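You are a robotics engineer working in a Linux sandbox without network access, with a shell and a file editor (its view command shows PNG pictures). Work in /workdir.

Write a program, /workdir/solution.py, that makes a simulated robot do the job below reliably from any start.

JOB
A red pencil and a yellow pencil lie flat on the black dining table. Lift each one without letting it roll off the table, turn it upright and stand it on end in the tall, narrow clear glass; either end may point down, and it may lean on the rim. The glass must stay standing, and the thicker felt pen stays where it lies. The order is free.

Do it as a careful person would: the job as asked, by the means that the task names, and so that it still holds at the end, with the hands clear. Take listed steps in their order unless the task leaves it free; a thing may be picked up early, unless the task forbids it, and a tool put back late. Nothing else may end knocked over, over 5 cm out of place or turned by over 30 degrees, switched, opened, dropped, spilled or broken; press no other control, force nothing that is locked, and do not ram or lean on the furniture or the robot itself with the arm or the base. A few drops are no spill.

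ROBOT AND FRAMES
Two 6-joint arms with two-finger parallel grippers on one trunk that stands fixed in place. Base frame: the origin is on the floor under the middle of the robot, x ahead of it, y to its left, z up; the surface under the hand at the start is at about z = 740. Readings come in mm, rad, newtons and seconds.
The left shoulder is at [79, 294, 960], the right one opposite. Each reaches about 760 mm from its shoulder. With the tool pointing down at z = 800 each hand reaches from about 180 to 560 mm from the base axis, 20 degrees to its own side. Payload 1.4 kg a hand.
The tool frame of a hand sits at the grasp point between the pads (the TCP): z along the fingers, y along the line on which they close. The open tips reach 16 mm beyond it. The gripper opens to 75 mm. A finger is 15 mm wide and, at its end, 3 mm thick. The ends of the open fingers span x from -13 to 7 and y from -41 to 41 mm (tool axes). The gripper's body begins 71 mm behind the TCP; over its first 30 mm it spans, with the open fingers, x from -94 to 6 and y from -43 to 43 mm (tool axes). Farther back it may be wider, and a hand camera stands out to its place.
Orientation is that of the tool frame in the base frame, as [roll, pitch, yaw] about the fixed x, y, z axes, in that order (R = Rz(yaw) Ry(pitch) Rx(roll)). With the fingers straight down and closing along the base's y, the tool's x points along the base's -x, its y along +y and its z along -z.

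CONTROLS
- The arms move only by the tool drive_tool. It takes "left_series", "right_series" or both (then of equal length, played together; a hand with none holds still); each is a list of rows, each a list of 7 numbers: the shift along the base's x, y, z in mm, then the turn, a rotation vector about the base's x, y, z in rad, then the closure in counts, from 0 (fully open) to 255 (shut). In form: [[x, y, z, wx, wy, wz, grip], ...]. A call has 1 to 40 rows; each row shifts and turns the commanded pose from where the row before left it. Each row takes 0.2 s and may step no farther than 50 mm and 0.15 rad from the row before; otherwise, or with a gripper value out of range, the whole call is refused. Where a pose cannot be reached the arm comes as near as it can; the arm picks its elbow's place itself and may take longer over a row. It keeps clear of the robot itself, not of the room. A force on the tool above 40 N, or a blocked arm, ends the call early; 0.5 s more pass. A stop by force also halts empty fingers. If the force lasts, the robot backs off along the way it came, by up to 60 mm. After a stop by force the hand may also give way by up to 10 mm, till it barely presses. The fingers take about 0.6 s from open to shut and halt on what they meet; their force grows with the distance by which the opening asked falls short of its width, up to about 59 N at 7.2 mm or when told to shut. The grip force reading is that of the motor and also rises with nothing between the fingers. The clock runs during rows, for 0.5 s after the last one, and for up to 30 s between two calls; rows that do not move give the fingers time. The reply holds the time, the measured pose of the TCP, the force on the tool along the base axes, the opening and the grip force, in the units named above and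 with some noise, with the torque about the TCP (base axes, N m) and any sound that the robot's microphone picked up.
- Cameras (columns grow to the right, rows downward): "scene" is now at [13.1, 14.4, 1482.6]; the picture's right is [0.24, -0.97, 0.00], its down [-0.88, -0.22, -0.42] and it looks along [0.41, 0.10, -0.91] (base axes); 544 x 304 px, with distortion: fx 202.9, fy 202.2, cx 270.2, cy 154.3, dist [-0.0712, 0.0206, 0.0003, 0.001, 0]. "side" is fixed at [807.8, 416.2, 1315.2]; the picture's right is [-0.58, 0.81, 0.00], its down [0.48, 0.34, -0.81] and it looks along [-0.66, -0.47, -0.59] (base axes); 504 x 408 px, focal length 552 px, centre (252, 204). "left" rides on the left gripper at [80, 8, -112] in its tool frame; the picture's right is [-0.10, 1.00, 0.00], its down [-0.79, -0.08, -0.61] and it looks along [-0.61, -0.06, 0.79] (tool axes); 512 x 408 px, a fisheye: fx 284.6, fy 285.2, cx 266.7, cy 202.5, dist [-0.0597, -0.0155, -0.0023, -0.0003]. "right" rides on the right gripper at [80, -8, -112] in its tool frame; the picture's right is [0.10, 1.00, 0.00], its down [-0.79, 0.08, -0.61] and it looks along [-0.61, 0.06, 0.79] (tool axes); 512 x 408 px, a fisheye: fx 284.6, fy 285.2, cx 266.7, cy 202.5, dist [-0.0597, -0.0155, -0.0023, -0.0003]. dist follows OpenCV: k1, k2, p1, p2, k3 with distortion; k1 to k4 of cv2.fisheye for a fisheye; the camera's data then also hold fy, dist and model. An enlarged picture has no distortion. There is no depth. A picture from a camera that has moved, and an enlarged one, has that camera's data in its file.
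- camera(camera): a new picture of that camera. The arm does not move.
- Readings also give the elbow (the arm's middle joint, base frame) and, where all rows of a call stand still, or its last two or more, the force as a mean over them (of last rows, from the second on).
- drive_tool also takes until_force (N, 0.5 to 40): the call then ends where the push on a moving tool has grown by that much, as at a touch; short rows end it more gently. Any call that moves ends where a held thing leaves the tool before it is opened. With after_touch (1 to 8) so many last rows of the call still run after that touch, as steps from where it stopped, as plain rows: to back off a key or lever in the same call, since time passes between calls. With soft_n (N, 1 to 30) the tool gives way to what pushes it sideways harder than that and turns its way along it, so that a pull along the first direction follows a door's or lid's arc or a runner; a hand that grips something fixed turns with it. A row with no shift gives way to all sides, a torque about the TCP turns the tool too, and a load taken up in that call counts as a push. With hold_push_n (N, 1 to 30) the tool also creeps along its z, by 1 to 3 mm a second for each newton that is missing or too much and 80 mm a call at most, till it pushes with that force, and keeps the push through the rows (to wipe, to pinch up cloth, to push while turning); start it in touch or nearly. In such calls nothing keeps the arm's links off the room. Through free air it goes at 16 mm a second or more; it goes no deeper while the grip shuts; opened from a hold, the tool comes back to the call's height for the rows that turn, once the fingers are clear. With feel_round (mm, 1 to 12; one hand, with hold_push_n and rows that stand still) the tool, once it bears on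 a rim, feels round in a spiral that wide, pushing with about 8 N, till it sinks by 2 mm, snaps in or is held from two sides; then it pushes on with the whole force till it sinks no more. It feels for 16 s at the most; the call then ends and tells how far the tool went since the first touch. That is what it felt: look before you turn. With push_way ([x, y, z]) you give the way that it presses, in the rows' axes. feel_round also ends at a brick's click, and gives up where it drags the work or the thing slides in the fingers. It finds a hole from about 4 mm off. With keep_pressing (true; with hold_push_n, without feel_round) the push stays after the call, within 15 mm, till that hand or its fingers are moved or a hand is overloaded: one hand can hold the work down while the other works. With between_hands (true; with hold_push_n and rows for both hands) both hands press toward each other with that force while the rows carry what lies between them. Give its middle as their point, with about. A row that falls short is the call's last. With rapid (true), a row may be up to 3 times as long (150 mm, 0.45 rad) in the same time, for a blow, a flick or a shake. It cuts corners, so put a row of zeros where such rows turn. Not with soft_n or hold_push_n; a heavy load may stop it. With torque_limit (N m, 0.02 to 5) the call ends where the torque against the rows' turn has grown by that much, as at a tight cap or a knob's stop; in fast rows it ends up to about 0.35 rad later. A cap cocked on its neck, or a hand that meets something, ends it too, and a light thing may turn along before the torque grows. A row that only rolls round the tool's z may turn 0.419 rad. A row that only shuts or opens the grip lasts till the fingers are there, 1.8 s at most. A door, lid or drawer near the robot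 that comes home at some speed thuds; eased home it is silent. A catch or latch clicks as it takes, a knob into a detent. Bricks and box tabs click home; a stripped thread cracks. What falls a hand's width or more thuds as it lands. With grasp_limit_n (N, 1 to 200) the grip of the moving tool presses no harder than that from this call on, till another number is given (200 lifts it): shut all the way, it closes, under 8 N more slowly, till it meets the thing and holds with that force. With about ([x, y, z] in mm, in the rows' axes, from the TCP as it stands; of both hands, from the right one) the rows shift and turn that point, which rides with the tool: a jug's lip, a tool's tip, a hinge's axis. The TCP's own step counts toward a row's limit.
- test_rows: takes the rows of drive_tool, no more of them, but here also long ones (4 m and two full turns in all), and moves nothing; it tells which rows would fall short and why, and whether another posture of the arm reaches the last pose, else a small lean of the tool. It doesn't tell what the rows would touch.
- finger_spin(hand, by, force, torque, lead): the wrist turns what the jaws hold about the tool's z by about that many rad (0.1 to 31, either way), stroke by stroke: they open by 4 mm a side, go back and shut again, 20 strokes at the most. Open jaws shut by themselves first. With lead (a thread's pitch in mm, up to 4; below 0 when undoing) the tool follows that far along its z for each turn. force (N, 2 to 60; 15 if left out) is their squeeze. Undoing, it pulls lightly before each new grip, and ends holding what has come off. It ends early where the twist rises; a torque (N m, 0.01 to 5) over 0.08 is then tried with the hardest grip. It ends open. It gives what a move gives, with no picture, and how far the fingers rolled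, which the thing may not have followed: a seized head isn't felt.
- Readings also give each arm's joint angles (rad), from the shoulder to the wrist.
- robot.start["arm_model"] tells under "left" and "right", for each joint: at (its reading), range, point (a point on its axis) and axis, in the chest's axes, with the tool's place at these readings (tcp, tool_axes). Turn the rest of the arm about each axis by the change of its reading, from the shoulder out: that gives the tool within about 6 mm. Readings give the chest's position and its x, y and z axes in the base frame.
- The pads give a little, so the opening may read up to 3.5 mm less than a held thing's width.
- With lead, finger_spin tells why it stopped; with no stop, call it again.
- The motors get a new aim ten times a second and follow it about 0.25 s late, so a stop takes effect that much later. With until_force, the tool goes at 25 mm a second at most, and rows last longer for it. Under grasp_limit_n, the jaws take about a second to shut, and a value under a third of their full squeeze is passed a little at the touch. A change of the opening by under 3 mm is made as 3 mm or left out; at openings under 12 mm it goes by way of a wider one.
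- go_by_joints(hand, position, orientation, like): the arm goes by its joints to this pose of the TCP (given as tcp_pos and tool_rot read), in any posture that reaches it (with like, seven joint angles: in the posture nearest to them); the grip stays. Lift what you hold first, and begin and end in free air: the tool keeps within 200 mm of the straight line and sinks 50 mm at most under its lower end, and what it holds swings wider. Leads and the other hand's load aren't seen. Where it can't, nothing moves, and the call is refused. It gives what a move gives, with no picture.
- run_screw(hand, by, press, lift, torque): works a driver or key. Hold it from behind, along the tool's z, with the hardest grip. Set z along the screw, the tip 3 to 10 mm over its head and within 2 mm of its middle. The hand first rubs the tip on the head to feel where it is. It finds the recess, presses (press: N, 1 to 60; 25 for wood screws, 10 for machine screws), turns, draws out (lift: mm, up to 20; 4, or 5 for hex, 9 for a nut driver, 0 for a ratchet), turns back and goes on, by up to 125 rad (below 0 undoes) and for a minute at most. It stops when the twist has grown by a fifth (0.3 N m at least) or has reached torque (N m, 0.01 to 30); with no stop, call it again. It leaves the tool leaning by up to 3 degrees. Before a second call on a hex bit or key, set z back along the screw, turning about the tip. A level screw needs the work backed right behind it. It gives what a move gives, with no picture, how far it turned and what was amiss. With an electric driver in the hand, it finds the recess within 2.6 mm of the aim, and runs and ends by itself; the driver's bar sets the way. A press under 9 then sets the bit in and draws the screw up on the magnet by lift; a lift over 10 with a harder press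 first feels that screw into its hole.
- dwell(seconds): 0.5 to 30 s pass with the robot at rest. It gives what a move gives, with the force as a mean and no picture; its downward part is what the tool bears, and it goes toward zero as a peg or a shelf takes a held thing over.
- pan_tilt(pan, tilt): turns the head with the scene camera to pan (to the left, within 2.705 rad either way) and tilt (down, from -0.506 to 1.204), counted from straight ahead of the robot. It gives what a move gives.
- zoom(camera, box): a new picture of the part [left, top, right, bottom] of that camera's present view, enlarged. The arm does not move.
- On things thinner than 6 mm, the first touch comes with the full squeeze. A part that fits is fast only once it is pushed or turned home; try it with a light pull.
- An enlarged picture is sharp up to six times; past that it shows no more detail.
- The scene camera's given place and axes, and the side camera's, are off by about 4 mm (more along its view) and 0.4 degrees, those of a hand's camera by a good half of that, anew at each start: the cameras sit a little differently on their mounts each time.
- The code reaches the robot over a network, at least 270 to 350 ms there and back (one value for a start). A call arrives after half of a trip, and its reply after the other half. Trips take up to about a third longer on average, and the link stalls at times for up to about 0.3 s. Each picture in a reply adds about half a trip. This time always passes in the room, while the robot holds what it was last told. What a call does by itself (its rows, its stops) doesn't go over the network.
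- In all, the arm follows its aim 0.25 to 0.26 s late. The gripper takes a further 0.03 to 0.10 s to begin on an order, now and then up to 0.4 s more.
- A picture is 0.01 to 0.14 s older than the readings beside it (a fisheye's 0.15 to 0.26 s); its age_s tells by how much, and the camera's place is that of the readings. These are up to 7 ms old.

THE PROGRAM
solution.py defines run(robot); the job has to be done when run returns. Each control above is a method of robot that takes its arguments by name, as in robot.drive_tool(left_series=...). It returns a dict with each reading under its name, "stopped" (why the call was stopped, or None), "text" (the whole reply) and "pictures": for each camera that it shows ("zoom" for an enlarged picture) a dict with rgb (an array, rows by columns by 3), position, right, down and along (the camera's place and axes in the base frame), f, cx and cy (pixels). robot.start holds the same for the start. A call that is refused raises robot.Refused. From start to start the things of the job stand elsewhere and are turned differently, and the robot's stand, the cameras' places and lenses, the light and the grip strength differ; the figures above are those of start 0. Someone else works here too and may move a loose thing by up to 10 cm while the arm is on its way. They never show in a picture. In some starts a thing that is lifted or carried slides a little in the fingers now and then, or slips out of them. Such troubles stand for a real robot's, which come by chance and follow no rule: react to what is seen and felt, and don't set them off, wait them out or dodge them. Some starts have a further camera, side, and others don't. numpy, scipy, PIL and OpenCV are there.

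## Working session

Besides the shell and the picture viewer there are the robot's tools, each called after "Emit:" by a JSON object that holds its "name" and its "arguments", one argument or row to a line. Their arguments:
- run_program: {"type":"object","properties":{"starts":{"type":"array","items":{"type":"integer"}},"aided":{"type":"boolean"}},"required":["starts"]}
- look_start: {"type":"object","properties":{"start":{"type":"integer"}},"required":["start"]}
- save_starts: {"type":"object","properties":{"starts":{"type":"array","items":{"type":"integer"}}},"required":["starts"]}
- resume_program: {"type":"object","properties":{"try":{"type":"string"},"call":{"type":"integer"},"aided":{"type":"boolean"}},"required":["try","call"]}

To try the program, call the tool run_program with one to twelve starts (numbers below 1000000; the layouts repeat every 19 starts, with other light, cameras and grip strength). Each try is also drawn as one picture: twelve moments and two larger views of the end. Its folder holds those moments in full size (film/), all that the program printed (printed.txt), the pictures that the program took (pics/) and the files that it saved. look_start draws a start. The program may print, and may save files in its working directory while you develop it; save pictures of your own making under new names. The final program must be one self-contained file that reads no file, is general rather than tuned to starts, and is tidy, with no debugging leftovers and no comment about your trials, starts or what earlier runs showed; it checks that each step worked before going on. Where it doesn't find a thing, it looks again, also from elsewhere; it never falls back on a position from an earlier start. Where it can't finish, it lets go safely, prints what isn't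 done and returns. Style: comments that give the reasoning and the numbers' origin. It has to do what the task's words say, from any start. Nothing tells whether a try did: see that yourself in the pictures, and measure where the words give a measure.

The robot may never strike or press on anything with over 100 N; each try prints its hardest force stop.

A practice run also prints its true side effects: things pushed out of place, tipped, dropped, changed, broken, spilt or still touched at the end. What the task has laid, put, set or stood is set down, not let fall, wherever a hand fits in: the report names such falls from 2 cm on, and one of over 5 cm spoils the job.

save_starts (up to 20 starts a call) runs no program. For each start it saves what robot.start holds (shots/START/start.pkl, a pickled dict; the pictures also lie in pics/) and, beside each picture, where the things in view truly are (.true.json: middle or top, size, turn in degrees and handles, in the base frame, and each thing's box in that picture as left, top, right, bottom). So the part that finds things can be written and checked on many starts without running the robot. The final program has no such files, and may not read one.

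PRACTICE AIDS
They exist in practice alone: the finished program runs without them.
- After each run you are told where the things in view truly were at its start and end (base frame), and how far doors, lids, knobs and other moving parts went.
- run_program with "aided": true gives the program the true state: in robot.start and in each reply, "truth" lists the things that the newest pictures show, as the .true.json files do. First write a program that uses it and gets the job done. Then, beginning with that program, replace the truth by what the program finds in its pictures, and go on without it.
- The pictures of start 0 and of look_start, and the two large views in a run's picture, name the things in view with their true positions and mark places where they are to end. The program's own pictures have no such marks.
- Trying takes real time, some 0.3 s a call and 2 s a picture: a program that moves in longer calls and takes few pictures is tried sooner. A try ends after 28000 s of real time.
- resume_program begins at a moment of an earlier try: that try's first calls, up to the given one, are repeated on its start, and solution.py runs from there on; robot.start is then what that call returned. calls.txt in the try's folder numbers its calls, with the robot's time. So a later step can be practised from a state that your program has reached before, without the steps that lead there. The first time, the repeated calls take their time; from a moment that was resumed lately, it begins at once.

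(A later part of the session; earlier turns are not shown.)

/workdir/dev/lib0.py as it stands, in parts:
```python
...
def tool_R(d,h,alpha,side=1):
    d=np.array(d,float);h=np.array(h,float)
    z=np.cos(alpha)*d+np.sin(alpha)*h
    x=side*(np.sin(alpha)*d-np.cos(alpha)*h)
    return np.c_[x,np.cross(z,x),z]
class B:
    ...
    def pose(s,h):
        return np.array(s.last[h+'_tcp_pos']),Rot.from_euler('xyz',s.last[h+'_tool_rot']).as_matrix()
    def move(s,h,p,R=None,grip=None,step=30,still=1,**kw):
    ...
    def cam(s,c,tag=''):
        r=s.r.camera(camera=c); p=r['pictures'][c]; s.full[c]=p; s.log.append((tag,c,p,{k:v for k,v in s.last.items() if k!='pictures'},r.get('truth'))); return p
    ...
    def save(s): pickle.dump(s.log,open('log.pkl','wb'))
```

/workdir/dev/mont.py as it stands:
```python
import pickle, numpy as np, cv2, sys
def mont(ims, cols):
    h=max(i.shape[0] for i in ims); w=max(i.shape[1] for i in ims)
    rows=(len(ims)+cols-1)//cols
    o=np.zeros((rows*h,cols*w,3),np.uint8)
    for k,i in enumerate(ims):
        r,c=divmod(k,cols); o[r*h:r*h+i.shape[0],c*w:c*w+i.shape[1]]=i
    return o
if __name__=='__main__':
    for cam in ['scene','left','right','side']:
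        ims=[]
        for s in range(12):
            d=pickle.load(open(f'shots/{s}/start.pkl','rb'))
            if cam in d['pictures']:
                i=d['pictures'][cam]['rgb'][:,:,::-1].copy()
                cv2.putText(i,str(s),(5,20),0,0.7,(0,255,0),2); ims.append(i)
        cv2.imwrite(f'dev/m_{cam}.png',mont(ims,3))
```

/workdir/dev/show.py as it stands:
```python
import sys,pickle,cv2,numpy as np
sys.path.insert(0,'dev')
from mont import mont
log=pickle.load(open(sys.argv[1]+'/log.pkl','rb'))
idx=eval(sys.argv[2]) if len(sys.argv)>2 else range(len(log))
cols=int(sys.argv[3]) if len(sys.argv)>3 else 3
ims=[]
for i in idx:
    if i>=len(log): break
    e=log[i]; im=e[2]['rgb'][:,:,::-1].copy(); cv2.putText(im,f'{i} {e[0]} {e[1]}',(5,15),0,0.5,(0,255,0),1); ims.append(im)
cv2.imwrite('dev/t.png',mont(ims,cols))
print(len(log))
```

```bash
cd /workdir; cat > dev/t6.py <<'EOF'
import pickle,sys,cv2,numpy as np
sys.path.insert(0,'dev')
from mont import mont
ims=[]
for s in (117,120,123,124,113,114):
    log=pickle.load(open(f'runs/006_start{s}/log.pkl','rb'))
    for e in log:
        if e[0] in('down','shut','lift'):
            im=e[2]['rgb'][110:230,200:320,::-1]; im=cv2.resize(cv2.convertScaleAbs(im,alpha=1.4),None,fx=2.5,fy=2.5,interpolation=cv2.INTER_CUBIC)
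            cv2.putText(im,f"{s} {e[0]} {e[1]} {e[3][e[1]+'_gripper_width']}",(5,15),0,0.5,(0,255,0),1); ims.append(im)
            if e[0]!='down': print(s,e[0],e[1],[ (t['centre'],t['yaw'],t['tilt'],t['foot_top_z']) for t in e[4] if t['name']=='coloured pencil' and (t['centre'][1]>0)==(e[1]=='left')], e[3][e[1]+'_tcp_pos'])
cv2.imwrite('dev/t.png',mont(ims,6))
EOF
python3 dev/t6.py
```

```text
117 shut right [([479.0, -224.0, 744.0], -93.0, 25, [739.0, 750.0])] [471.3, -282.6, 754.4]
117 lift right [([472.0, -223.0, 770.0], -93.0, 25, [765.0, 775.0])] [464.5, -281.0, 780.9]
117 shut left [([470.0, 113.0, 744.0], -91.0, 2, [740.0, 749.0])] [471.9, 180.8, 755.3]
117 lift left [([459.0, 114.0, 768.0], -91.0, 4, [764.0, 772.0])] [461.9, 181.9, 780.2]
120 shut right [([373.0, -124.0, 744.0], -89.0, 0, [740.0, 748.0])] [374.6, -182.4, 757.7]
120 lift right [([361.0, -124.0, 768.0], -89.0, 2, [764.0, 772.0])] [363.7, -182.7, 783.6]
120 shut left [([373.0, 215.0, 744.0], -92.0, 6, [740.0, 748.0]), ([425.0, 82.0, 829.0], 82.0, 79, [749.0, 908.0])] [376.4, 283.4, 757.4]
120 lift left [([361.0, 215.0, 744.0], -92.0, 60, [739.0, 749.0]), ([425.0, 82.0, 829.0], 82.0, 79, [749.0, 908.0])] [366.4, 281.2, 784.2]
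123 shut right [([343.0, -229.0, 744.0], -76.0, 0, [740.0, 748.0])] [354.6, -286.4, 756.5]
123 lift right [([331.0, -229.0, 769.0], -76.0, 3, [765.0, 773.0])] [344.2, -285.9, 782.8]
123 shut left [([427.0, 114.0, 744.0], -86.0, 0, [740.0, 748.0])] [418.5, 182.1, 752.5]
123 lift left [([423.0, 116.0, 744.0], -87.0, 0, [740.0, 747.0])] [414.4, 183.0, 782.6]
124 shut right [([474.0, -174.0, 744.0], -91.0, 1, [740.0, 748.0])] [471.8, -233.0, 755.6]
124 lift right [([467.0, -173.0, 768.0], -91.0, 3, [764.0, 772.0])] [465.3, -232.0, 779.7]
124 shut left [([471.0, 165.0, 744.0], -93.0, 3, [740.0, 748.0])] [476.1, 234.0, 757.4]
124 lift left [([458.0, 164.0, 765.0], -93.0, 0, [761.0, 769.0])] [463.9, 233.8, 779.2]
113 shut right [([427.0, -175.0, 744.0], -91.0, 0, [740.0, 747.0])] [425.3, -234.4, 758.7]
113 lift right [([414.0, -171.0, 765.0], -91.0, 2, [762.0, 769.0])] [413.6, -231.8, 781.0]
113 shut left [([425.0, 164.0, 745.0], -87.0, 1, [740.0, 749.0]), ([500.0, 8.0, 829.0], 65.0, 80, [749.0, 908.0])] [419.4, 232.9, 758.3]
113 lift left [([418.0, 163.0, 766.0], -87.0, 1, [763.0, 770.0]), ([500.0, 8.0, 829.0], 65.0, 80, [749.0, 908.0])] [412.1, 232.0, 782.1]
114 shut right [([363.0, -124.0, 746.0], -89.0, 34, [740.0, 752.0])] [364.6, -183.4, 753.9]
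114 lift right [([362.0, -122.0, 775.0], -88.0, 34, [770.0, 780.0])] [363.7, -182.4, 784.0]
114 shut left [([376.0, 215.0, 744.0], -87.0, 1, [740.0, 748.0]), ([406.0, 63.0, 828.0], -129.0, 104, [749.0, 906.0])] [370.5, 283.5, 757.8]
114 lift left [([370.0, 213.0, 768.0], -87.0, 1, [764.0, 771.0]), ([406.0, 63.0, 828.0], -129.0, 104, [749.0, 906.0])] [365.2, 280.9, 782.7]
```

View /workdir/dev/t.png

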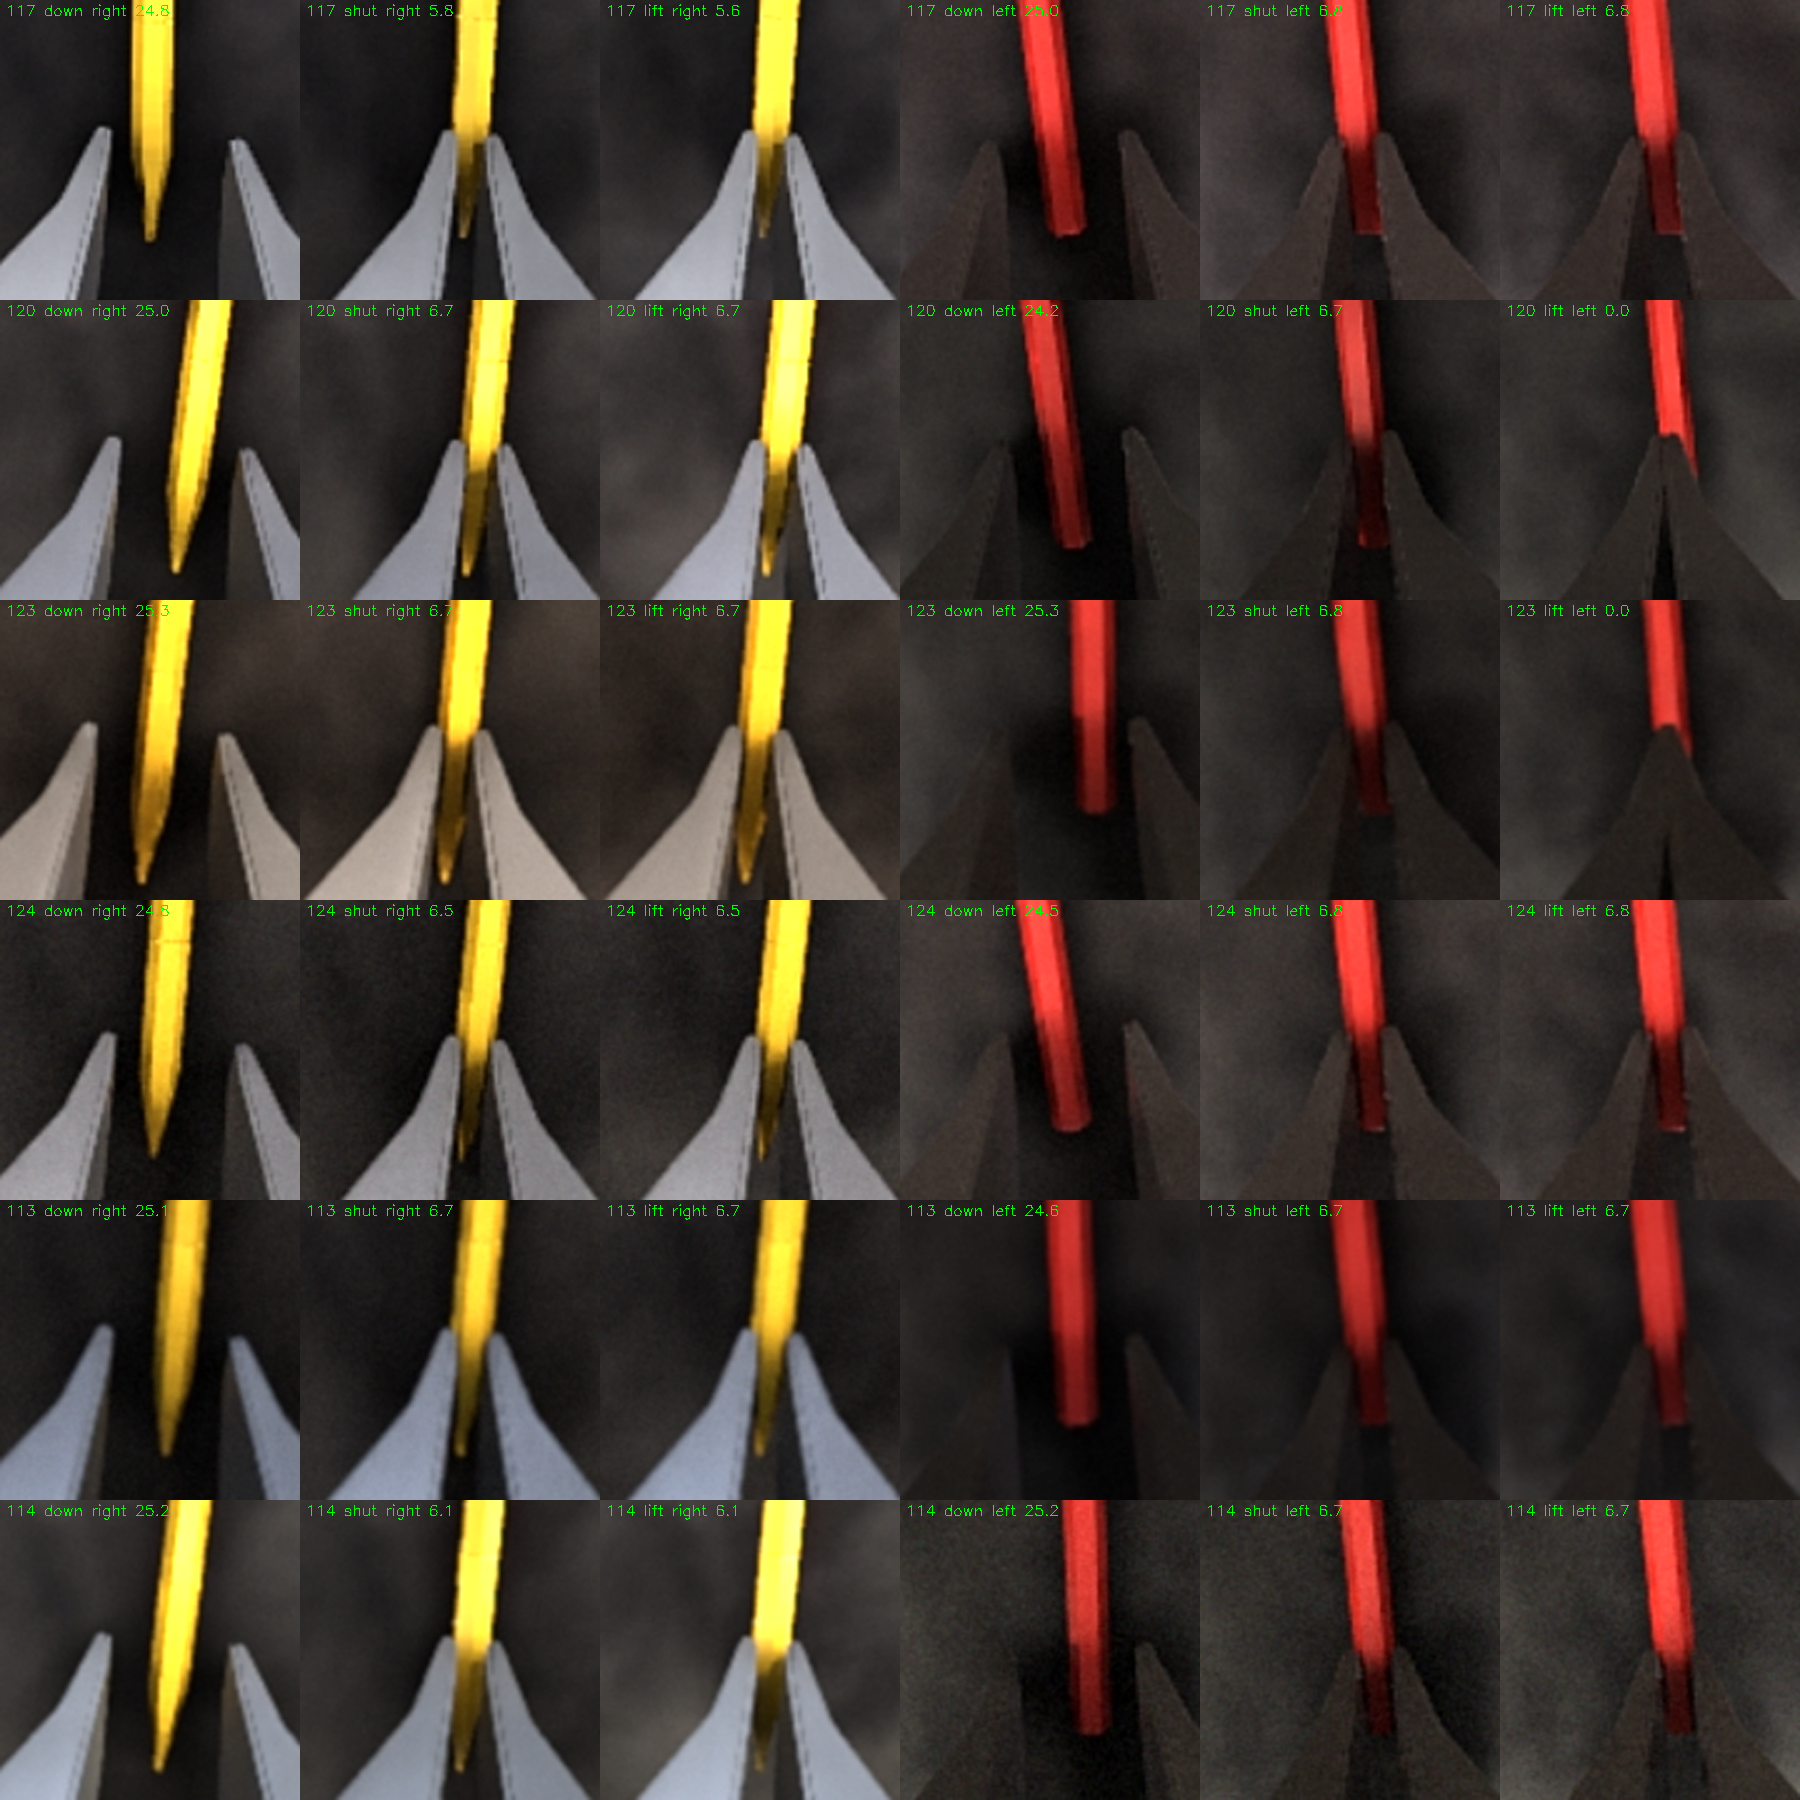

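```bash
cd /workdir; for s in 113 114 115 116 118 119 121 122; do grep -h "w [5-7]\.[0-9]" runs/006_start$s/full.txt | grep "745.02" | sed 's/.*err//' ; done
cat > dev/aid3.py <<'EOF'
def pens(tr): return [t for t in tr if t['name']=='coloured pencil']
LIM=200
def run(robot):
    b=B(robot)
    import builtins; out=open('full.txt','w'); pr=builtins.print
    globals()['print']=lambda *a: pr(*a,file=out)
    b.move('right',[300,-300,1000]); b.move('left',[300,300,1000])
    b.last=robot.pan_tilt(pan=0.0,tilt=1.0); b.cam('scene','survey'); tr=b.log[-1][4]
    PP=sorted([np.array(t['centre']) for t in pens(tr)],key=lambda c:c[1])
    al=np.radians(75); DN=np.array([0,0,-1.]); UP=-DN
    for k,(h,c,sg,g) in enumerate((('right',PP[0],1,25),('left',PP[1],-1,15))):
        Gt=np.array([0,0,14.]); d=np.array([0,sg,0.])
        for att in range(3):
            R=tool_R(d,DN,al)
            gp=c-d*(80-g); gp[2]=743.5
            tcp=gp-R@Gt
            b.move(h,tcp+UP*180,R,grip=170)
            b.move(h,tcp+UP*60)
            b.move(h,tcp+UP*20); b.cam(h,'hover20')
            t=min(pens(b.log[-1][4]),key=lambda t:np.linalg.norm(np.array(t['centre'])-c))
            if np.linalg.norm(np.array(t['centre'])-c)<5: break
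            print('MOVED',c,t); c=np.array(t['centre']); y=np.radians(t['yaw']); d=np.array([np.cos(y),np.sin(y),0]); d*=np.sign(d[1]*sg)
            b.move(h,tcp+UP*180)
        e=b.pose(h)[0]-b.cmd[h][0]; e[2]=0; tcp=tcp-e
        for z in (6,0,-4,-8,-12):
            b.move(h,tcp+UP*z,still=2)
        b.move(h,b.cmd[h][0],grip=255,grasp_limit_n=LIM,still=5); w0=b.last[h+'_gripper_width'],b.last[h+'_finger_force']
        b.move(h,tcp+UP*30,step=10); w1=b.last[h+'_gripper_width']
        if w1>3: b.move(h,tcp+UP*200)
        pr(h,w0,w1,b.last[h+'_gripper_width'],b.pose(h)[0][2])
        if b.last[h+'_gripper_width']<3: b.cmd[h]=b.pose(h)
        else:
            b.move(h,tcp); b.move(h,tcp,grip=170,still=3)
        b.move(h,tcp+UP*200)
        b.move(h,[300,-sg*300,1000],tool_R([-1,0,0],DN,np.pi/2))
    out.close()
EOF
cat dev/lib0.py dev/aid3.py > solution.py
```

```text
 [ 7.6  -2.85 13.68] [ 0.41 -1.64 -0.32] None F [-3.0, -2.4, 8.9] w 6.7 27.2 t 35.0
 [ 3.7   1.85 13.28] [-0.76 -0.59  0.15] None F [-2.1, 2.0, 8.5] w 6.7 48.7 t 102.6
 [-2.8  -1.05  8.88] [ 0.7   0.86 -0.1 ] None F [-2.0, -3.7, 8.7] w 6.1 23.6 t 33.9
 [ 1.8   0.85 12.78] [-0.7  -0.36  0.09] None F [-1.4, 1.8, 9.4] w 6.7 28.3 t 99.5
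 [1.88 1.21 9.18] [ 0.28 -0.66 -0.21] None F [-3.6, -0.9, 5.1] w 6.6 44.8 t 41.3
 [ 7.5  -0.95 11.58] [-0.59 -1.75  0.29] None F [3.0, 1.9, 4.6] w 6.2 26.3 t 107.0
 [ 3.7  -2.35 12.78] [ 0.7  -0.58  0.25] None F [-2.8, -1.1, 8.1] w 6.4 48.1 t 34.2
 [ 2.4   0.05 12.88] [-0.87 -0.58 -0.02] None F [-2.2, 1.7, 8.3] w 6.7 46.8 t 99.3
 [ 1.1   0.35 10.18] [0.07 0.31 0.09] None F [-1.6, -0.4, 6.2] w 6.6 43.4 t 34.1
 [ 5.    3.45 13.78] [-0.41 -0.97  0.2 ] None F [-1.5, 1.6, 7.5] w 6.6 38.0 t 99.8
 [1.1  1.05 7.78] [ 0.13 -0.09 -0.01] None F [-1.1, -0.4, 5.5] w 6.7 41.7 t 35.6
 [ 0.6   1.25 12.38] [-1.27  0.08  0.25] None F [-3.2, 2.8, 9.8] w 6.7 39.5 t 103.5
 [ 9.   -2.35 11.08] [ 0.41 -1.41 -0.26] None F [-1.3, -1.1, 5.1] w 6.5 41.7 t 35.1
 [ 3.5   1.35 12.28] [-0.93 -0.86 -0.06] None F [-3.6, 1.6, 7.3] w 6.7 40.7 t 102.2
 [1.9  0.25 8.08] [ 1.21 -0.37 -0.32] None F [-2.3, -0.8, 6.1] w 6.1 24.5 t 37.2
 [-2.6   1.55 11.88] [-0.82  0.58  0.11] None F [-3.9, 2.8, 10.0] w 6.1 25.0 t 107.3
```

Emit:
{"name": "run_program", "arguments": {
  "starts": [103,117,120,123,124,113],
  "aided": true
}}

```text
start 103: the program ran to its end; ended at 69 s after 36 calls; force stops 0; side effects: none; picture: runs/007_start103/film.png
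truly, at the start (base frame, mm): coloured pencil middle [370.0, 165.0, 744.0], turned -90.0 degrees; tall glass top [444.0, 21.0, 749.0], turned 92.0 degrees; coloured pencil middle [370.0, -175.0, 744.0], turned -90.0 degrees; tall glass middle [444.0, 21.0, 810.0], turned 92.0 degrees; felt pen middle [540.0, -155.0, 746.0], turned -90.0 degrees; backpack middle [500.0, 389.0, 622.0]
truly, at the end (base frame, mm): coloured pencil middle [369.0, 160.0, 744.0], turned -91.0 degrees; tall glass top [444.0, 21.0, 749.0], turned 92.0 degrees; coloured pencil middle [356.0, -171.0, 744.0], turned -86.0 degrees; tall glass middle [444.0, 21.0, 810.0], turned 92.0 degrees; felt pen middle [540.0, -155.0, 746.0], turned -90.0 degrees; backpack middle [500.0, 389.0, 622.0]
right (5.8, 59.9) 5.8 5.8 954.1
left (5.8, 59.5) 5.8 5.8 952.1

start 117: the program ran to its end; ended at 70 s after 36 calls; force stops 0; side effects: none; picture: runs/007_start117/film.png
truly, at the start (base frame, mm): coloured pencil middle [470.0, 115.0, 744.0], turned -90.0 degrees; tall glass top [493.0, -31.0, 749.0], turned 5.0 degrees; coloured pencil middle [470.0, -225.0, 744.0], turned -90.0 degrees; tall glass middle [493.0, -31.0, 810.0], turned 5.0 degrees
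truly, at the end (base frame, mm): coloured pencil middle [467.0, 113.0, 744.0], turned -91.0 degrees; tall glass top [493.0, -31.0, 749.0], turned 5.0 degrees; coloured pencil middle [480.0, -225.0, 744.0], turned -94.0 degrees; tall glass middle [493.0, -31.0, 810.0], turned 5.0 degrees; felt pen middle [640.0, -205.0, 746.0], turned -90.0 degrees
right (5.6, 49.9) 5.4 5.4 949.8
left (6.6, 50.0) 6.0 6.0 949.9

start 120: the program ran to its end; ended at 66 s after 34 calls; force stops 0; side effects: none; picture: runs/007_start120/film.png
truly, at the start (base frame, mm): coloured pencil middle [370.0, 215.0, 744.0], turned -90.0 degrees; tall glass top [420.0, 68.0, 749.0], turned -2.0 degrees; coloured pencil middle [370.0, -125.0, 744.0], turned -90.0 degrees; tall glass middle [420.0, 68.0, 810.0], turned -2.0 degrees; felt pen middle [540.0, -105.0, 746.0], turned -90.0 degrees; backpack middle [500.0, 439.0, 622.0]
truly, at the end (base frame, mm): coloured pencil middle [370.0, 230.0, 744.0], turned -100.0 degrees; tall glass top [420.0, 68.0, 749.0], turned -2.0 degrees; coloured pencil middle [370.0, -123.0, 744.0], turned -89.0 degrees; tall glass middle [420.0, 68.0, 810.0], turned -2.0 degrees; felt pen middle [540.0, -105.0, 746.0], turned -90.0 degrees; backpack middle [500.0, 439.0, 622.0]
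right (5.8, 57.3) 5.8 5.8 951.3
left (5.8, 57.2) 5.8 0.0 885.3

start 123: the program ran to its end; ended at 71 s after 36 calls; force stops 0; side effects: none; picture: runs/007_start123/film.png
truly, at the start (base frame, mm): coloured pencil middle [420.0, 115.0, 744.0], turned -90.0 degrees; tall glass top [478.0, -33.0, 749.0], turned 3.0 degrees; coloured pencil middle [420.0, -225.0, 744.0], turned -90.0 degrees; tall glass middle [478.0, -33.0, 810.0], turned 3.0 degrees; felt pen middle [590.0, -205.0, 746.0], turned -90.0 degrees
truly, at the end (base frame, mm): coloured pencil middle [434.0, 113.0, 744.0], turned -87.0 degrees; tall glass top [478.0, -33.0, 749.0], turned 3.0 degrees; coloured pencil middle [419.0, -225.0, 744.0], turned -89.0 degrees; tall glass middle [478.0, -33.0, 810.0], turned 3.0 degrees; felt pen middle [590.0, -205.0, 746.0], turned -90.0 degrees
right (5.9, 52.4) 5.9 5.9 952.9
left (6.5, 52.7) 6.5 6.5 949.3

start 124: the program ran to its end; ended at 73 s after 39 calls; force stops 0; side effects: none; picture: runs/007_start124/film.png
truly, at the start (base frame, mm): coloured pencil middle [470.0, 165.0, 744.0], turned -90.0 degrees; tall glass top [512.0, 19.0, 749.0], turned -88.0 degrees; coloured pencil middle [470.0, -175.0, 744.0], turned -90.0 degrees; tall glass middle [512.0, 19.0, 810.0], turned -88.0 degrees; felt pen middle [640.0, -155.0, 746.0], turned -90.0 degrees
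truly, at the end (base frame, mm): coloured pencil middle [456.0, 180.0, 744.0], turned -92.0 degrees; tall glass top [512.0, 19.0, 749.0], turned -88.0 degrees; coloured pencil middle [500.0, -87.0, 744.0], turned -90.0 degrees; tall glass middle [512.0, 19.0, 810.0], turned -88.0 degrees; felt pen middle [640.0, -155.0, 746.0], turned -90.0 degrees
right (6.5, 50.0) 6.5 6.5 949.3
left (5.8, 50.2) 5.8 0.0 882.4

start 113: the program ran to its end; ended at 79 s after 41 calls; force stops 0; side effects: none; picture: runs/007_start113/film.png
truly, at the start (base frame, mm): coloured pencil middle [420.0, 165.0, 744.0], turned -90.0 degrees; tall glass top [490.0, -5.0, 749.0], turned -90.0 degrees; coloured pencil middle [420.0, -175.0, 744.0], turned -90.0 degrees; tall glass middle [490.0, -5.0, 810.0], turned -90.0 degrees; felt pen middle [590.0, -155.0, 746.0], turned -90.0 degrees
truly, at the end (base frame, mm): coloured pencil middle [424.0, 163.0, 744.0], turned -87.0 degrees; tall glass top [490.0, -5.0, 749.0], turned -90.0 degrees; coloured pencil middle [451.0, -229.0, 744.0], turned -97.0 degrees; tall glass middle [490.0, -5.0, 810.0], turned -90.0 degrees; felt pen middle [590.0, -155.0, 746.0], turned -90.0 degrees
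right (5.8, 58.9) 5.8 5.8 951.7
left (6.4, 58.5) 6.4 6.4 951.9
```

```bash
cd /workdir; python3 - <<'EOF'
s=open('dev/aid3.py').read()
s=s.replace("LIM=200","LIM=30")
s=s.replace("if w1>3: b.move(h,tcp+UP*200)","""if w1>3:
            b.move(h,tcp+UP*45); b.cam(h,'pre')
            rows=[]
            for ax in (2,0,1,2):
                for sgn in (1,-1,1,-1,1,-1):
                    r=[0]*6+[255]; r[ax]=sgn*(45 if ax==2 else 25); rows.append(r)
                rows.append([0]*6+[255])
            if b.last[h+'_gripper_width']>3: b.last=robot.drive_tool(**{h+'_series':rows},rapid=True); b.cam(h,'post')
            pr(b.last['stopped'])""")
s=s.replace("    out.close()","    out.close(); b.save()")
open('dev/aid4.py','w').write(s)
EOF
cat dev/lib0.py dev/aid4.py > solution.py
```

```text
(no output)
```

Emit:
{"name": "run_program", "arguments": {
  "starts": [103,117,120,123,124,113,114,116],
  "aided": true
}}

```text
start 103: the program ran to its end; ended at 90 s after 47 calls; force stops 0; side effects: none; picture: runs/008_start103/film.png
truly, at the start (base frame, mm): coloured pencil middle [370.0, 165.0, 744.0], turned -90.0 degrees; tall glass top [444.0, 21.0, 749.0], turned 92.0 degrees; coloured pencil middle [370.0, -175.0, 744.0], turned -90.0 degrees; tall glass middle [444.0, 21.0, 810.0], turned 92.0 degrees; felt pen middle [540.0, -155.0, 746.0], turned -90.0 degrees; backpack middle [500.0, 389.0, 622.0]
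truly, at the end (base frame, mm): coloured pencil middle [369.0, 161.0, 744.0], turned -90.0 degrees; tall glass top [444.0, 21.0, 749.0], turned 92.0 degrees; coloured pencil middle [362.0, -226.0, 744.0], turned -87.0 degrees; tall glass middle [444.0, 21.0, 810.0], turned 92.0 degrees; felt pen middle [540.0, -155.0, 746.0], turned -90.0 degrees; backpack middle [500.0, 389.0, 622.0]
None
right (5.8, 31.1) 5.8 5.8 804.2
None
left (6.7, 49.3) 6.7 6.7 805.9

start 117: the program ran to its end; ended at 82 s after 42 calls; force stops 0; side effects: none; picture: runs/008_start117/film.png
truly, at the start (base frame, mm): coloured pencil middle [470.0, 115.0, 744.0], turned -90.0 degrees; tall glass top [493.0, -31.0, 749.0], turned 5.0 degrees; coloured pencil middle [470.0, -225.0, 744.0], turned -90.0 degrees; tall glass middle [493.0, -31.0, 810.0], turned 5.0 degrees
truly, at the end (base frame, mm): coloured pencil middle [467.0, 112.0, 744.0], turned -91.0 degrees; tall glass top [493.0, -31.0, 749.0], turned 5.0 degrees; coloured pencil middle [482.0, -223.0, 744.0], turned -95.0 degrees; tall glass middle [493.0, -31.0, 810.0], turned 5.0 degrees; felt pen middle [640.0, -205.0, 746.0], turned -90.0 degrees
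None
right (5.8, 29.1) 5.6 5.6 808.1
None
left (6.8, 44.7) 6.8 6.8 810.1

start 120: the program ran to its end; ended at 74 s after 38 calls; force stops 0; side effects: none; picture: runs/008_start120/film.png
truly, at the start (base frame, mm): coloured pencil middle [370.0, 215.0, 744.0], turned -90.0 degrees; tall glass top [420.0, 68.0, 749.0], turned -2.0 degrees; coloured pencil middle [370.0, -125.0, 744.0], turned -90.0 degrees; tall glass middle [420.0, 68.0, 810.0], turned -2.0 degrees; felt pen middle [540.0, -105.0, 746.0], turned -90.0 degrees; backpack middle [500.0, 439.0, 622.0]
truly, at the end (base frame, mm): coloured pencil middle [367.0, 215.0, 744.0], turned -93.0 degrees; tall glass top [420.0, 68.0, 749.0], turned -2.0 degrees; coloured pencil middle [367.0, -129.0, 744.0], turned -88.0 degrees; tall glass middle [420.0, 68.0, 810.0], turned -2.0 degrees; felt pen middle [540.0, -105.0, 746.0], turned -90.0 degrees; backpack middle [500.0, 439.0, 622.0]
stopped in row 2 (right hand): the held thing left the tool; the commanded pose is now the measured one
right (6.7, 27.8) 6.7 0.0 799.4
None
left (6.0, 29.0) 6.0 6.0 805.6

start 123: the program ran to its end; ended at 79 s after 41 calls; force stops 0; side effects: none; picture: runs/008_start123/film.png
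truly, at the start (base frame, mm): coloured pencil middle [420.0, 115.0, 744.0], turned -90.0 degrees; tall glass top [478.0, -33.0, 749.0], turned 3.0 degrees; coloured pencil middle [420.0, -225.0, 744.0], turned -90.0 degrees; tall glass middle [478.0, -33.0, 810.0], turned 3.0 degrees; felt pen middle [590.0, -205.0, 746.0], turned -90.0 degrees
truly, at the end (base frame, mm): coloured pencil middle [424.0, 117.0, 744.0], turned -88.0 degrees; tall glass top [478.0, -33.0, 749.0], turned 3.0 degrees; coloured pencil middle [444.0, -276.0, 744.0], turned -96.0 degrees; tall glass middle [478.0, -33.0, 810.0], turned 3.0 degrees; felt pen middle [590.0, -205.0, 746.0], turned -90.0 degrees
None
right (6.7, 44.8) 6.7 6.7 810.0
left (6.7, 43.6) 0.0 0.0 782.4

start 124: the program ran to its end; ended at 78 s after 41 calls; force stops 0; side effects: none; picture: runs/008_start124/film.png
truly, at the start (base frame, mm): coloured pencil middle [470.0, 165.0, 744.0], turned -90.0 degrees; tall glass top [512.0, 19.0, 749.0], turned -88.0 degrees; coloured pencil middle [470.0, -175.0, 744.0], turned -90.0 degrees; tall glass middle [512.0, 19.0, 810.0], turned -88.0 degrees; felt pen middle [640.0, -155.0, 746.0], turned -90.0 degrees
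truly, at the end (base frame, mm): coloured pencil middle [455.0, 162.0, 744.0], turned -94.0 degrees; tall glass top [512.0, 19.0, 749.0], turned -88.0 degrees; coloured pencil middle [467.0, -262.0, 744.0], turned -91.0 degrees; tall glass middle [512.0, 19.0, 810.0], turned -88.0 degrees; felt pen middle [640.0, -155.0, 746.0], turned -90.0 degrees
None
right (6.5, 31.2) 6.5 6.5 808.4
left (6.1, 27.0) 0.0 0.0 781.1

start 113: the program ran to its end; ended at 83 s after 42 calls; force stops 0; side effects: none; picture: runs/008_start113/film.png
truly, at the start (base frame, mm): coloured pencil middle [420.0, 165.0, 744.0], turned -90.0 degrees; tall glass top [490.0, -5.0, 749.0], turned -90.0 degrees; coloured pencil middle [420.0, -175.0, 744.0], turned -90.0 degrees; tall glass middle [490.0, -5.0, 810.0], turned -90.0 degrees; felt pen middle [590.0, -155.0, 746.0], turned -90.0 degrees
truly, at the end (base frame, mm): coloured pencil middle [423.0, 163.0, 744.0], turned -87.0 degrees; tall glass top [490.0, -5.0, 749.0], turned -90.0 degrees; coloured pencil middle [423.0, -172.0, 744.0], turned -90.0 degrees; tall glass middle [490.0, -5.0, 810.0], turned -90.0 degrees; felt pen middle [590.0, -155.0, 746.0], turned -90.0 degrees
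None
right (6.7, 26.5) 6.7 6.7 809.8
None
left (6.7, 44.7) 6.7 6.7 805.5

start 114: the program ran to its end; ended at 81 s after 42 calls; force stops 0; side effects: none; picture: runs/008_start114/film.png
truly, at the start (base frame, mm): coloured pencil middle [370.0, 215.0, 744.0], turned -90.0 degrees; tall glass top [411.0, 73.0, 749.0], turned 2.0 degrees; coloured pencil middle [370.0, -125.0, 744.0], turned -90.0 degrees; tall glass middle [411.0, 73.0, 810.0], turned 2.0 degrees; felt pen middle [540.0, -105.0, 746.0], turned -90.0 degrees; backpack middle [500.0, 439.0, 622.0]
truly, at the end (base frame, mm): coloured pencil middle [378.0, 215.0, 744.0], turned -87.0 degrees; tall glass top [411.0, 73.0, 749.0], turned 2.0 degrees; coloured pencil middle [368.0, -122.0, 744.0], turned -89.0 degrees; tall glass middle [411.0, 73.0, 810.0], turned 2.0 degrees; felt pen middle [540.0, -105.0, 746.0], turned -90.0 degrees; backpack middle [500.0, 439.0, 622.0]
None
right (6.4, 48.9) 6.4 6.4 805.6
None
left (6.7, 42.8) 6.7 6.7 805.6

start 116: the program ran to its end; ended at 89 s after 47 calls; force stops 0; side effects: none; picture: runs/008_start116/film.png
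truly, at the start (base frame, mm): coloured pencil middle [420.0, 165.0, 744.0], turned -90.0 degrees; tall glass top [488.0, 17.0, 749.0], turned 88.0 degrees; coloured pencil middle [420.0, -175.0, 744.0], turned -90.0 degrees; tall glass middle [488.0, 17.0, 810.0], turned 88.0 degrees; felt pen middle [590.0, -155.0, 746.0], turned -90.0 degrees
truly, at the end (base frame, mm): coloured pencil middle [424.0, 163.0, 744.0], turned -90.0 degrees; tall glass top [488.0, 17.0, 749.0], turned 88.0 degrees; coloured pencil middle [455.0, -106.0, 744.0], turned -93.0 degrees; tall glass middle [488.0, 17.0, 810.0], turned 88.0 degrees; felt pen middle [590.0, -155.0, 746.0], turned -90.0 degrees
None
right (6.4, 46.7) 6.4 6.4 808.2
None
left (6.7, 45.3) 6.7 6.7 807.2
```

```bash
cd /workdir; python3 - <<'EOF'
import pickle
log=pickle.load(open('runs/006_start116/log.pkl','rb'))
for i,e in enumerate(log): print(i,e[0],e[1],e[2]['rgb'].shape,round(e[2]['f']),e[3]['head pan, tilt'],end=' | ')
EOF
python3 dev/show.py runs/006_start116 "[2,3,4,5,6,7,9,10,16,17,20,21,22,23,25,26,32,33,36,37,38,39,41,42]" 4
```

```text
0 survey scene (304, 544, 3) 267 [-0.002, 1.0] | 1 survey scenez (307, 544, 3) 522 [-0.002, 1.0] | 2 glass scenez (307, 544, 3) 1432 [-0.002, 1.0] | 3 pencil scenez (307, 544, 3) 2088 [-0.002, 1.0] | 4 pencil scenez (307, 544, 3) 2085 [-0.002, 1.0] | 5 cal scene (304, 544, 3) 267 [1.101, 0.902] | 6 glass scenez (307, 544, 3) 1417 [1.101, 0.902] | 7 table scenez (307, 544, 3) 858 [1.101, 0.902] | 8 cal scene (304, 544, 3) 267 [-1.049, 0.902] | 9 glass scenez (307, 544, 3) 1405 [-1.049, 0.902] | 10 table scenez (307, 544, 3) 881 [-1.049, 0.902] | 11 hover60 right (408, 512, 3) 285 [-1.049, 0.902] | 12 hover20 right (408, 512, 3) 285 [-1.049, 0.902] | 13 down right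 (408, 512, 3) 285 [-1.049, 0.902] | 14 shut right (408, 512, 3) 285 [-1.049, 0.902] | 15 lift right (408, 512, 3) 285 [-1.049, 0.902] | 16 beside scenez (307, 544, 3) 726 [-1.049, 0.902] | 17 beside scenez (307, 544, 3) 1136 [1.098, 0.902] | 18 above scenez (307, 544, 3) 912 [1.098, 0.902] | 19 above scenez (307, 544, 3) 906 [-1.049, 0.902] | 20 half scenez (307, 544, 3) 1159 [-1.049, 0.902] | 21 half scenez (307, 544, 3) 1075 [1.1, 0.901] | 22 low scenez (307, 544, 3) 1415 [1.1, 0.901] | 23 low scenez (307, 544, 3) 1537 [-1.051, 0.901] | 24 low right (408, 512, 3) 285 [-1.051, 0.901] | 25 after scenez (307, 544, 3) 1283 [-1.051, 0.901] | 26 after scenez (307, 544, 3) 1272 [1.098, 0.901] | 27 hover60 left (408, 512, 3) 285 [1.098, 0.901] | 28 hover20 left (408, 512, 3) 285 [1.098, 0.901] | 29 down left (408, 512, 3) 285 [1.098, 0.901] | 30 shut left (408, 512, 3) 285 [1.098, 0.901] | 31 lift left (408, 512, 3) 285 [1.098, 0.901] | 32 beside scenez (307, 544, 3) 718 [1.098, 0.901] | 33 beside scenez (307, 544, 3) 1192 [-1.052, 0.901] | 34 above scenez (307, 544, 3) 916 [-1.052, 0.901] | 35 above scenez (307, 544, 3) 834 [1.1, 0.901] | 36 half scenez (307, 544, 3) 1045 [1.1, 0.901] | 37 half scenez (307, 544, 3) 1109 [-1.051, 0.901] | 38 low scenez (307, 544, 3) 1452 [-1.051, 0.901] | 39 low scenez (307, 544, 3) 1388 [1.101, 0.901] | 40 low left (408, 512, 3) 285 [1.101, 0.901] | 41 after scenez (307, 544, 3) 1272 [1.101, 0.901] | 42 after scenez (307, 544, 3) 1281 [-1.049, 0.901] | 43
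```

View /workdir/dev/t.png

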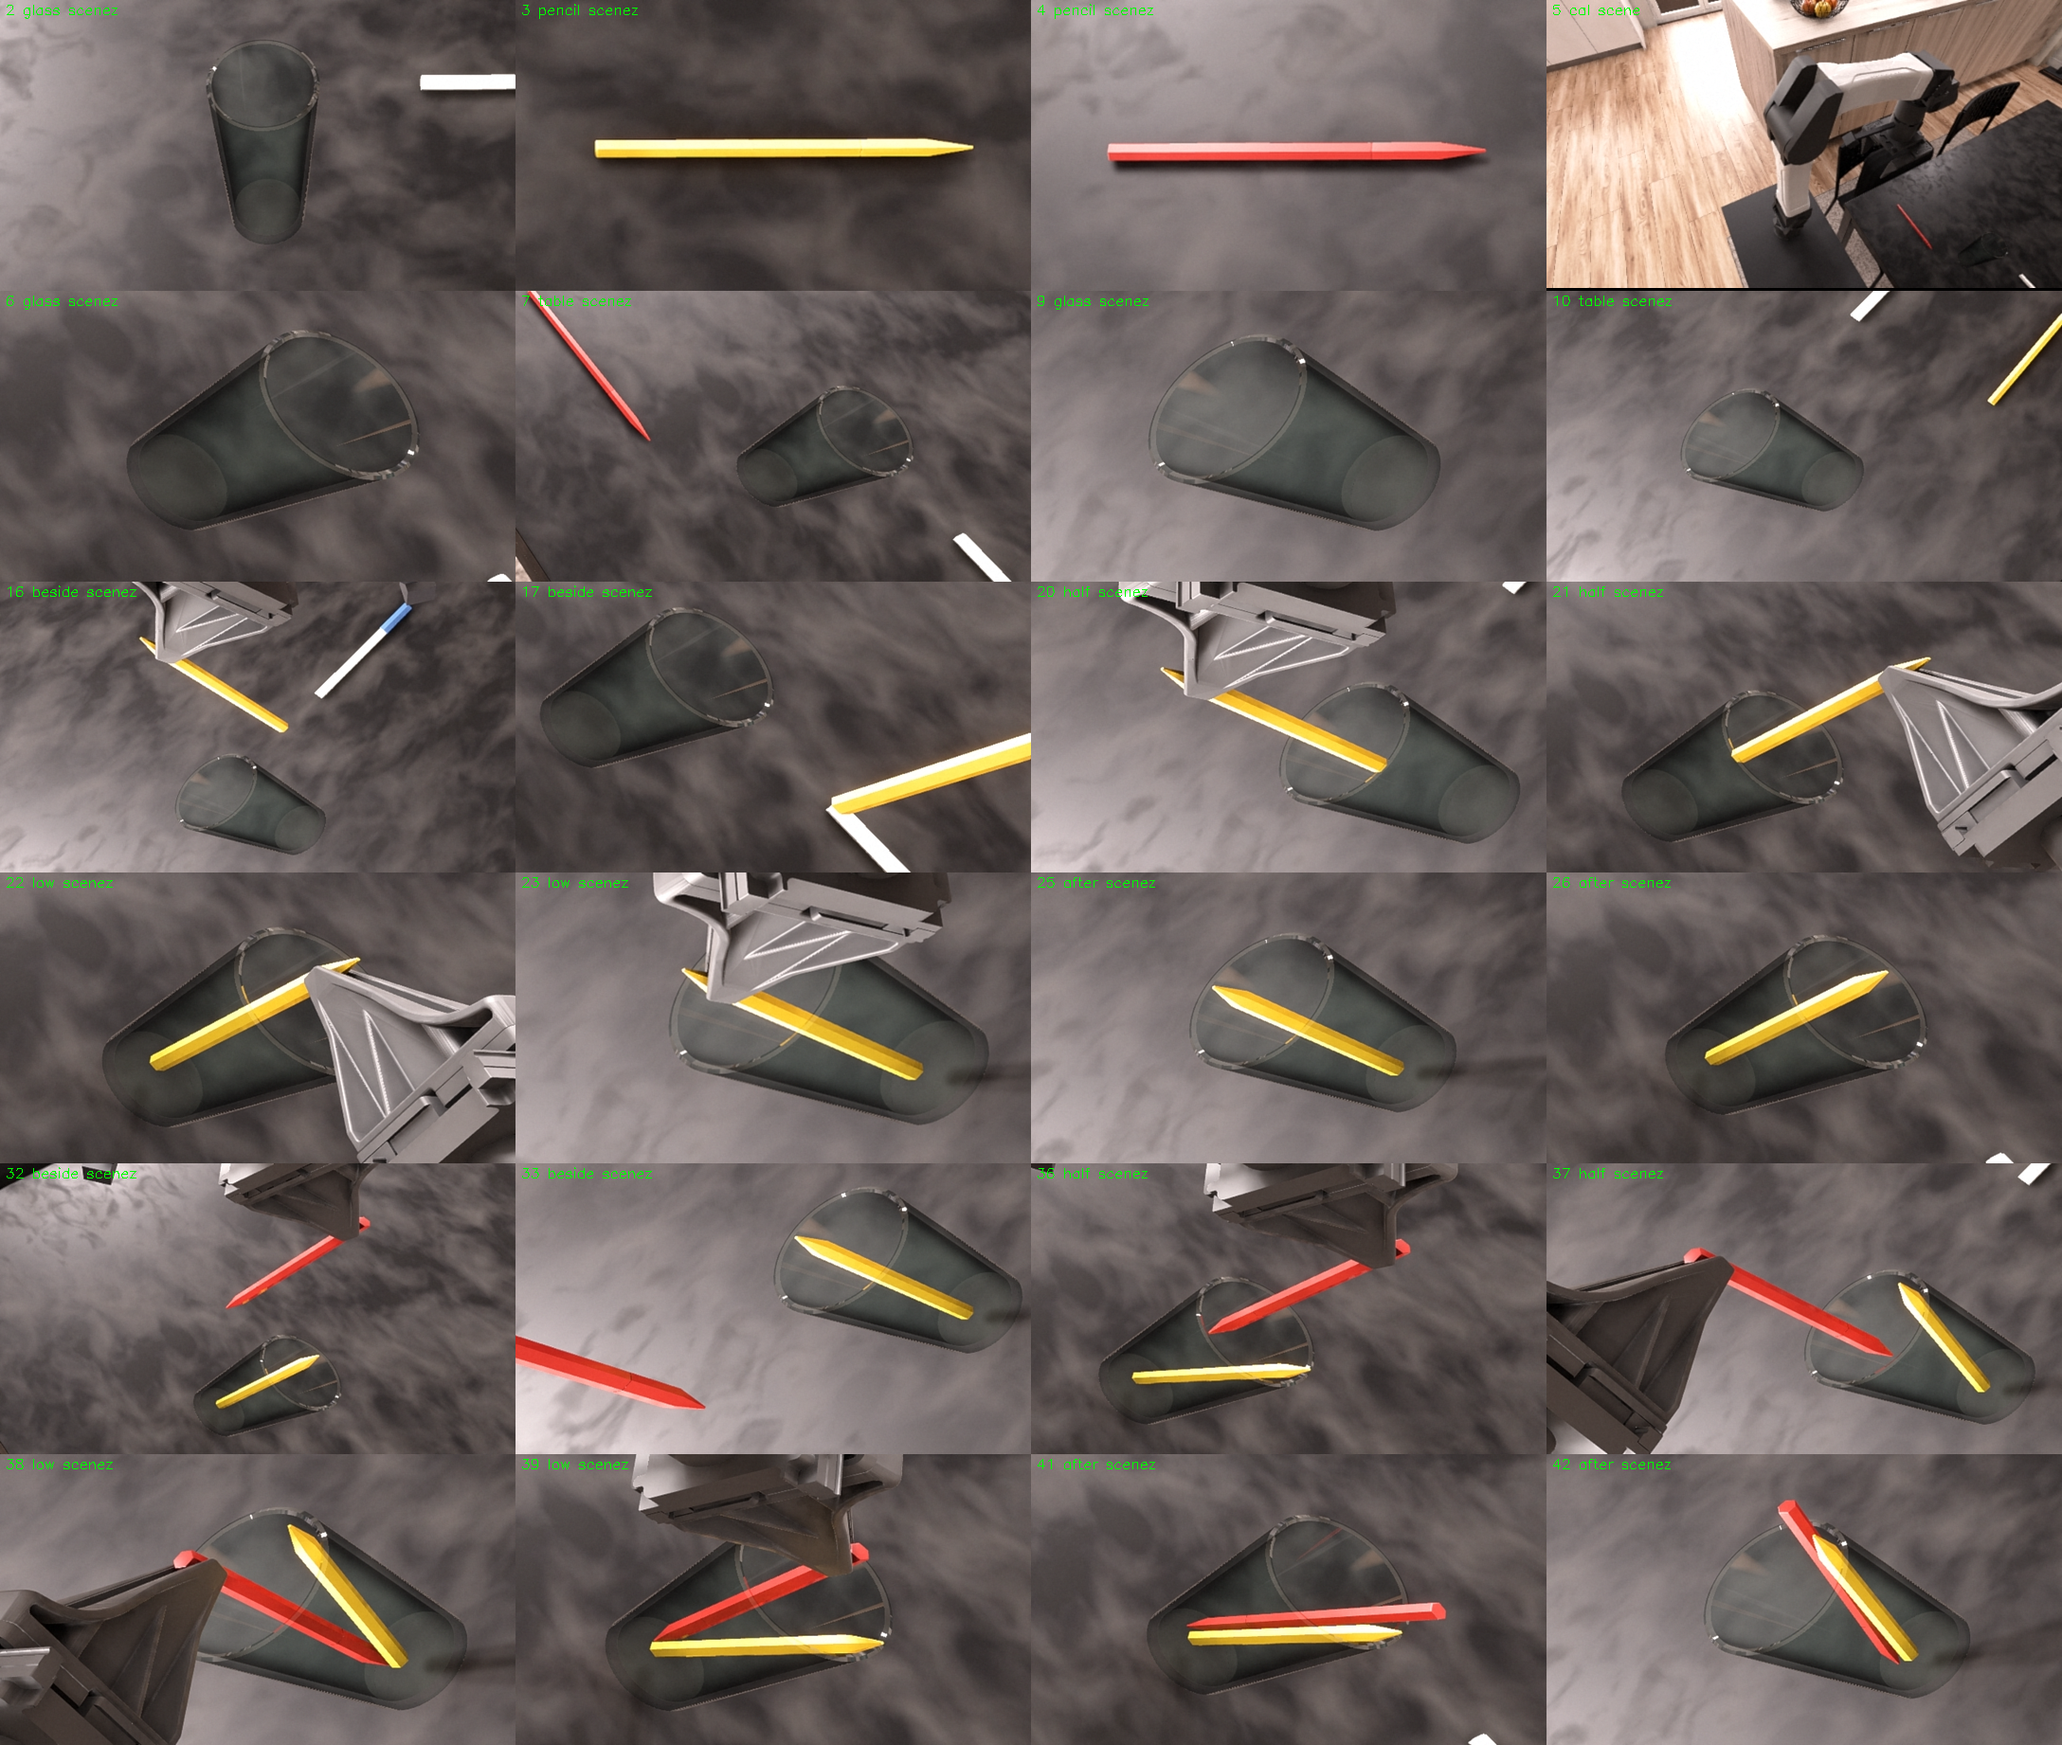

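```bash
cd /workdir; cat > dev/data.py <<'EOF'
import pickle,glob,numpy as np
def logs(pat):
    for d in sorted(glob.glob('/workdir/runs/'+pat)):
        try: yield d.split('start')[-1],pickle.load(open(d+'/log.pkl','rb'))
        except FileNotFoundError: pass
def tglass(tr): 
    g=[t for t in tr if t['name']=='tall glass' and 'centre' in t]
    return np.array(g[0]['centre']) if g else None
def tpens(tr): return [t for t in tr if t['name']=='coloured pencil']
EOF
cat > dev/t7.py <<'EOF'
import sys,cv2,numpy as np
sys.path.insert(0,'dev')
from data import *; from mont import mont
ims=[]
for s,log in logs('006*'):
    e=log[2]; im=e[2]['rgb'][20:290,180:380,::-1]; 
    ims.append(cv2.resize(im,None,fx=1.7,fy=1.7,interpolation=cv2.INTER_CUBIC))
ims2=[]
for s,log in logs('006*'):
    e=log[1]; f=np.log(cv2.GaussianBlur(e[2]['rgb'].astype(np.float32),(0,0),1.5)+4); t=f[...,1]-0.5*(f[...,0]+f[...,2]); t=f[...,1]-f[...,0]
    t=t-np.median(t[100:250,170:400]); ims2.append(cv2.cvtColor(np.clip(128+t*600,0,255).astype(np.uint8),cv2.COLOR_GRAY2BGR))
a=mont(ims,6); b=mont(ims2,4); b=cv2.resize(b,(a.shape[1],int(b.shape[0]*a.shape[1]/b.shape[1])))
cv2.imwrite('dev/t.png',np.vstack([a,b]))
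EOF
python3 dev/t7.py
```

```text
(no output)
```

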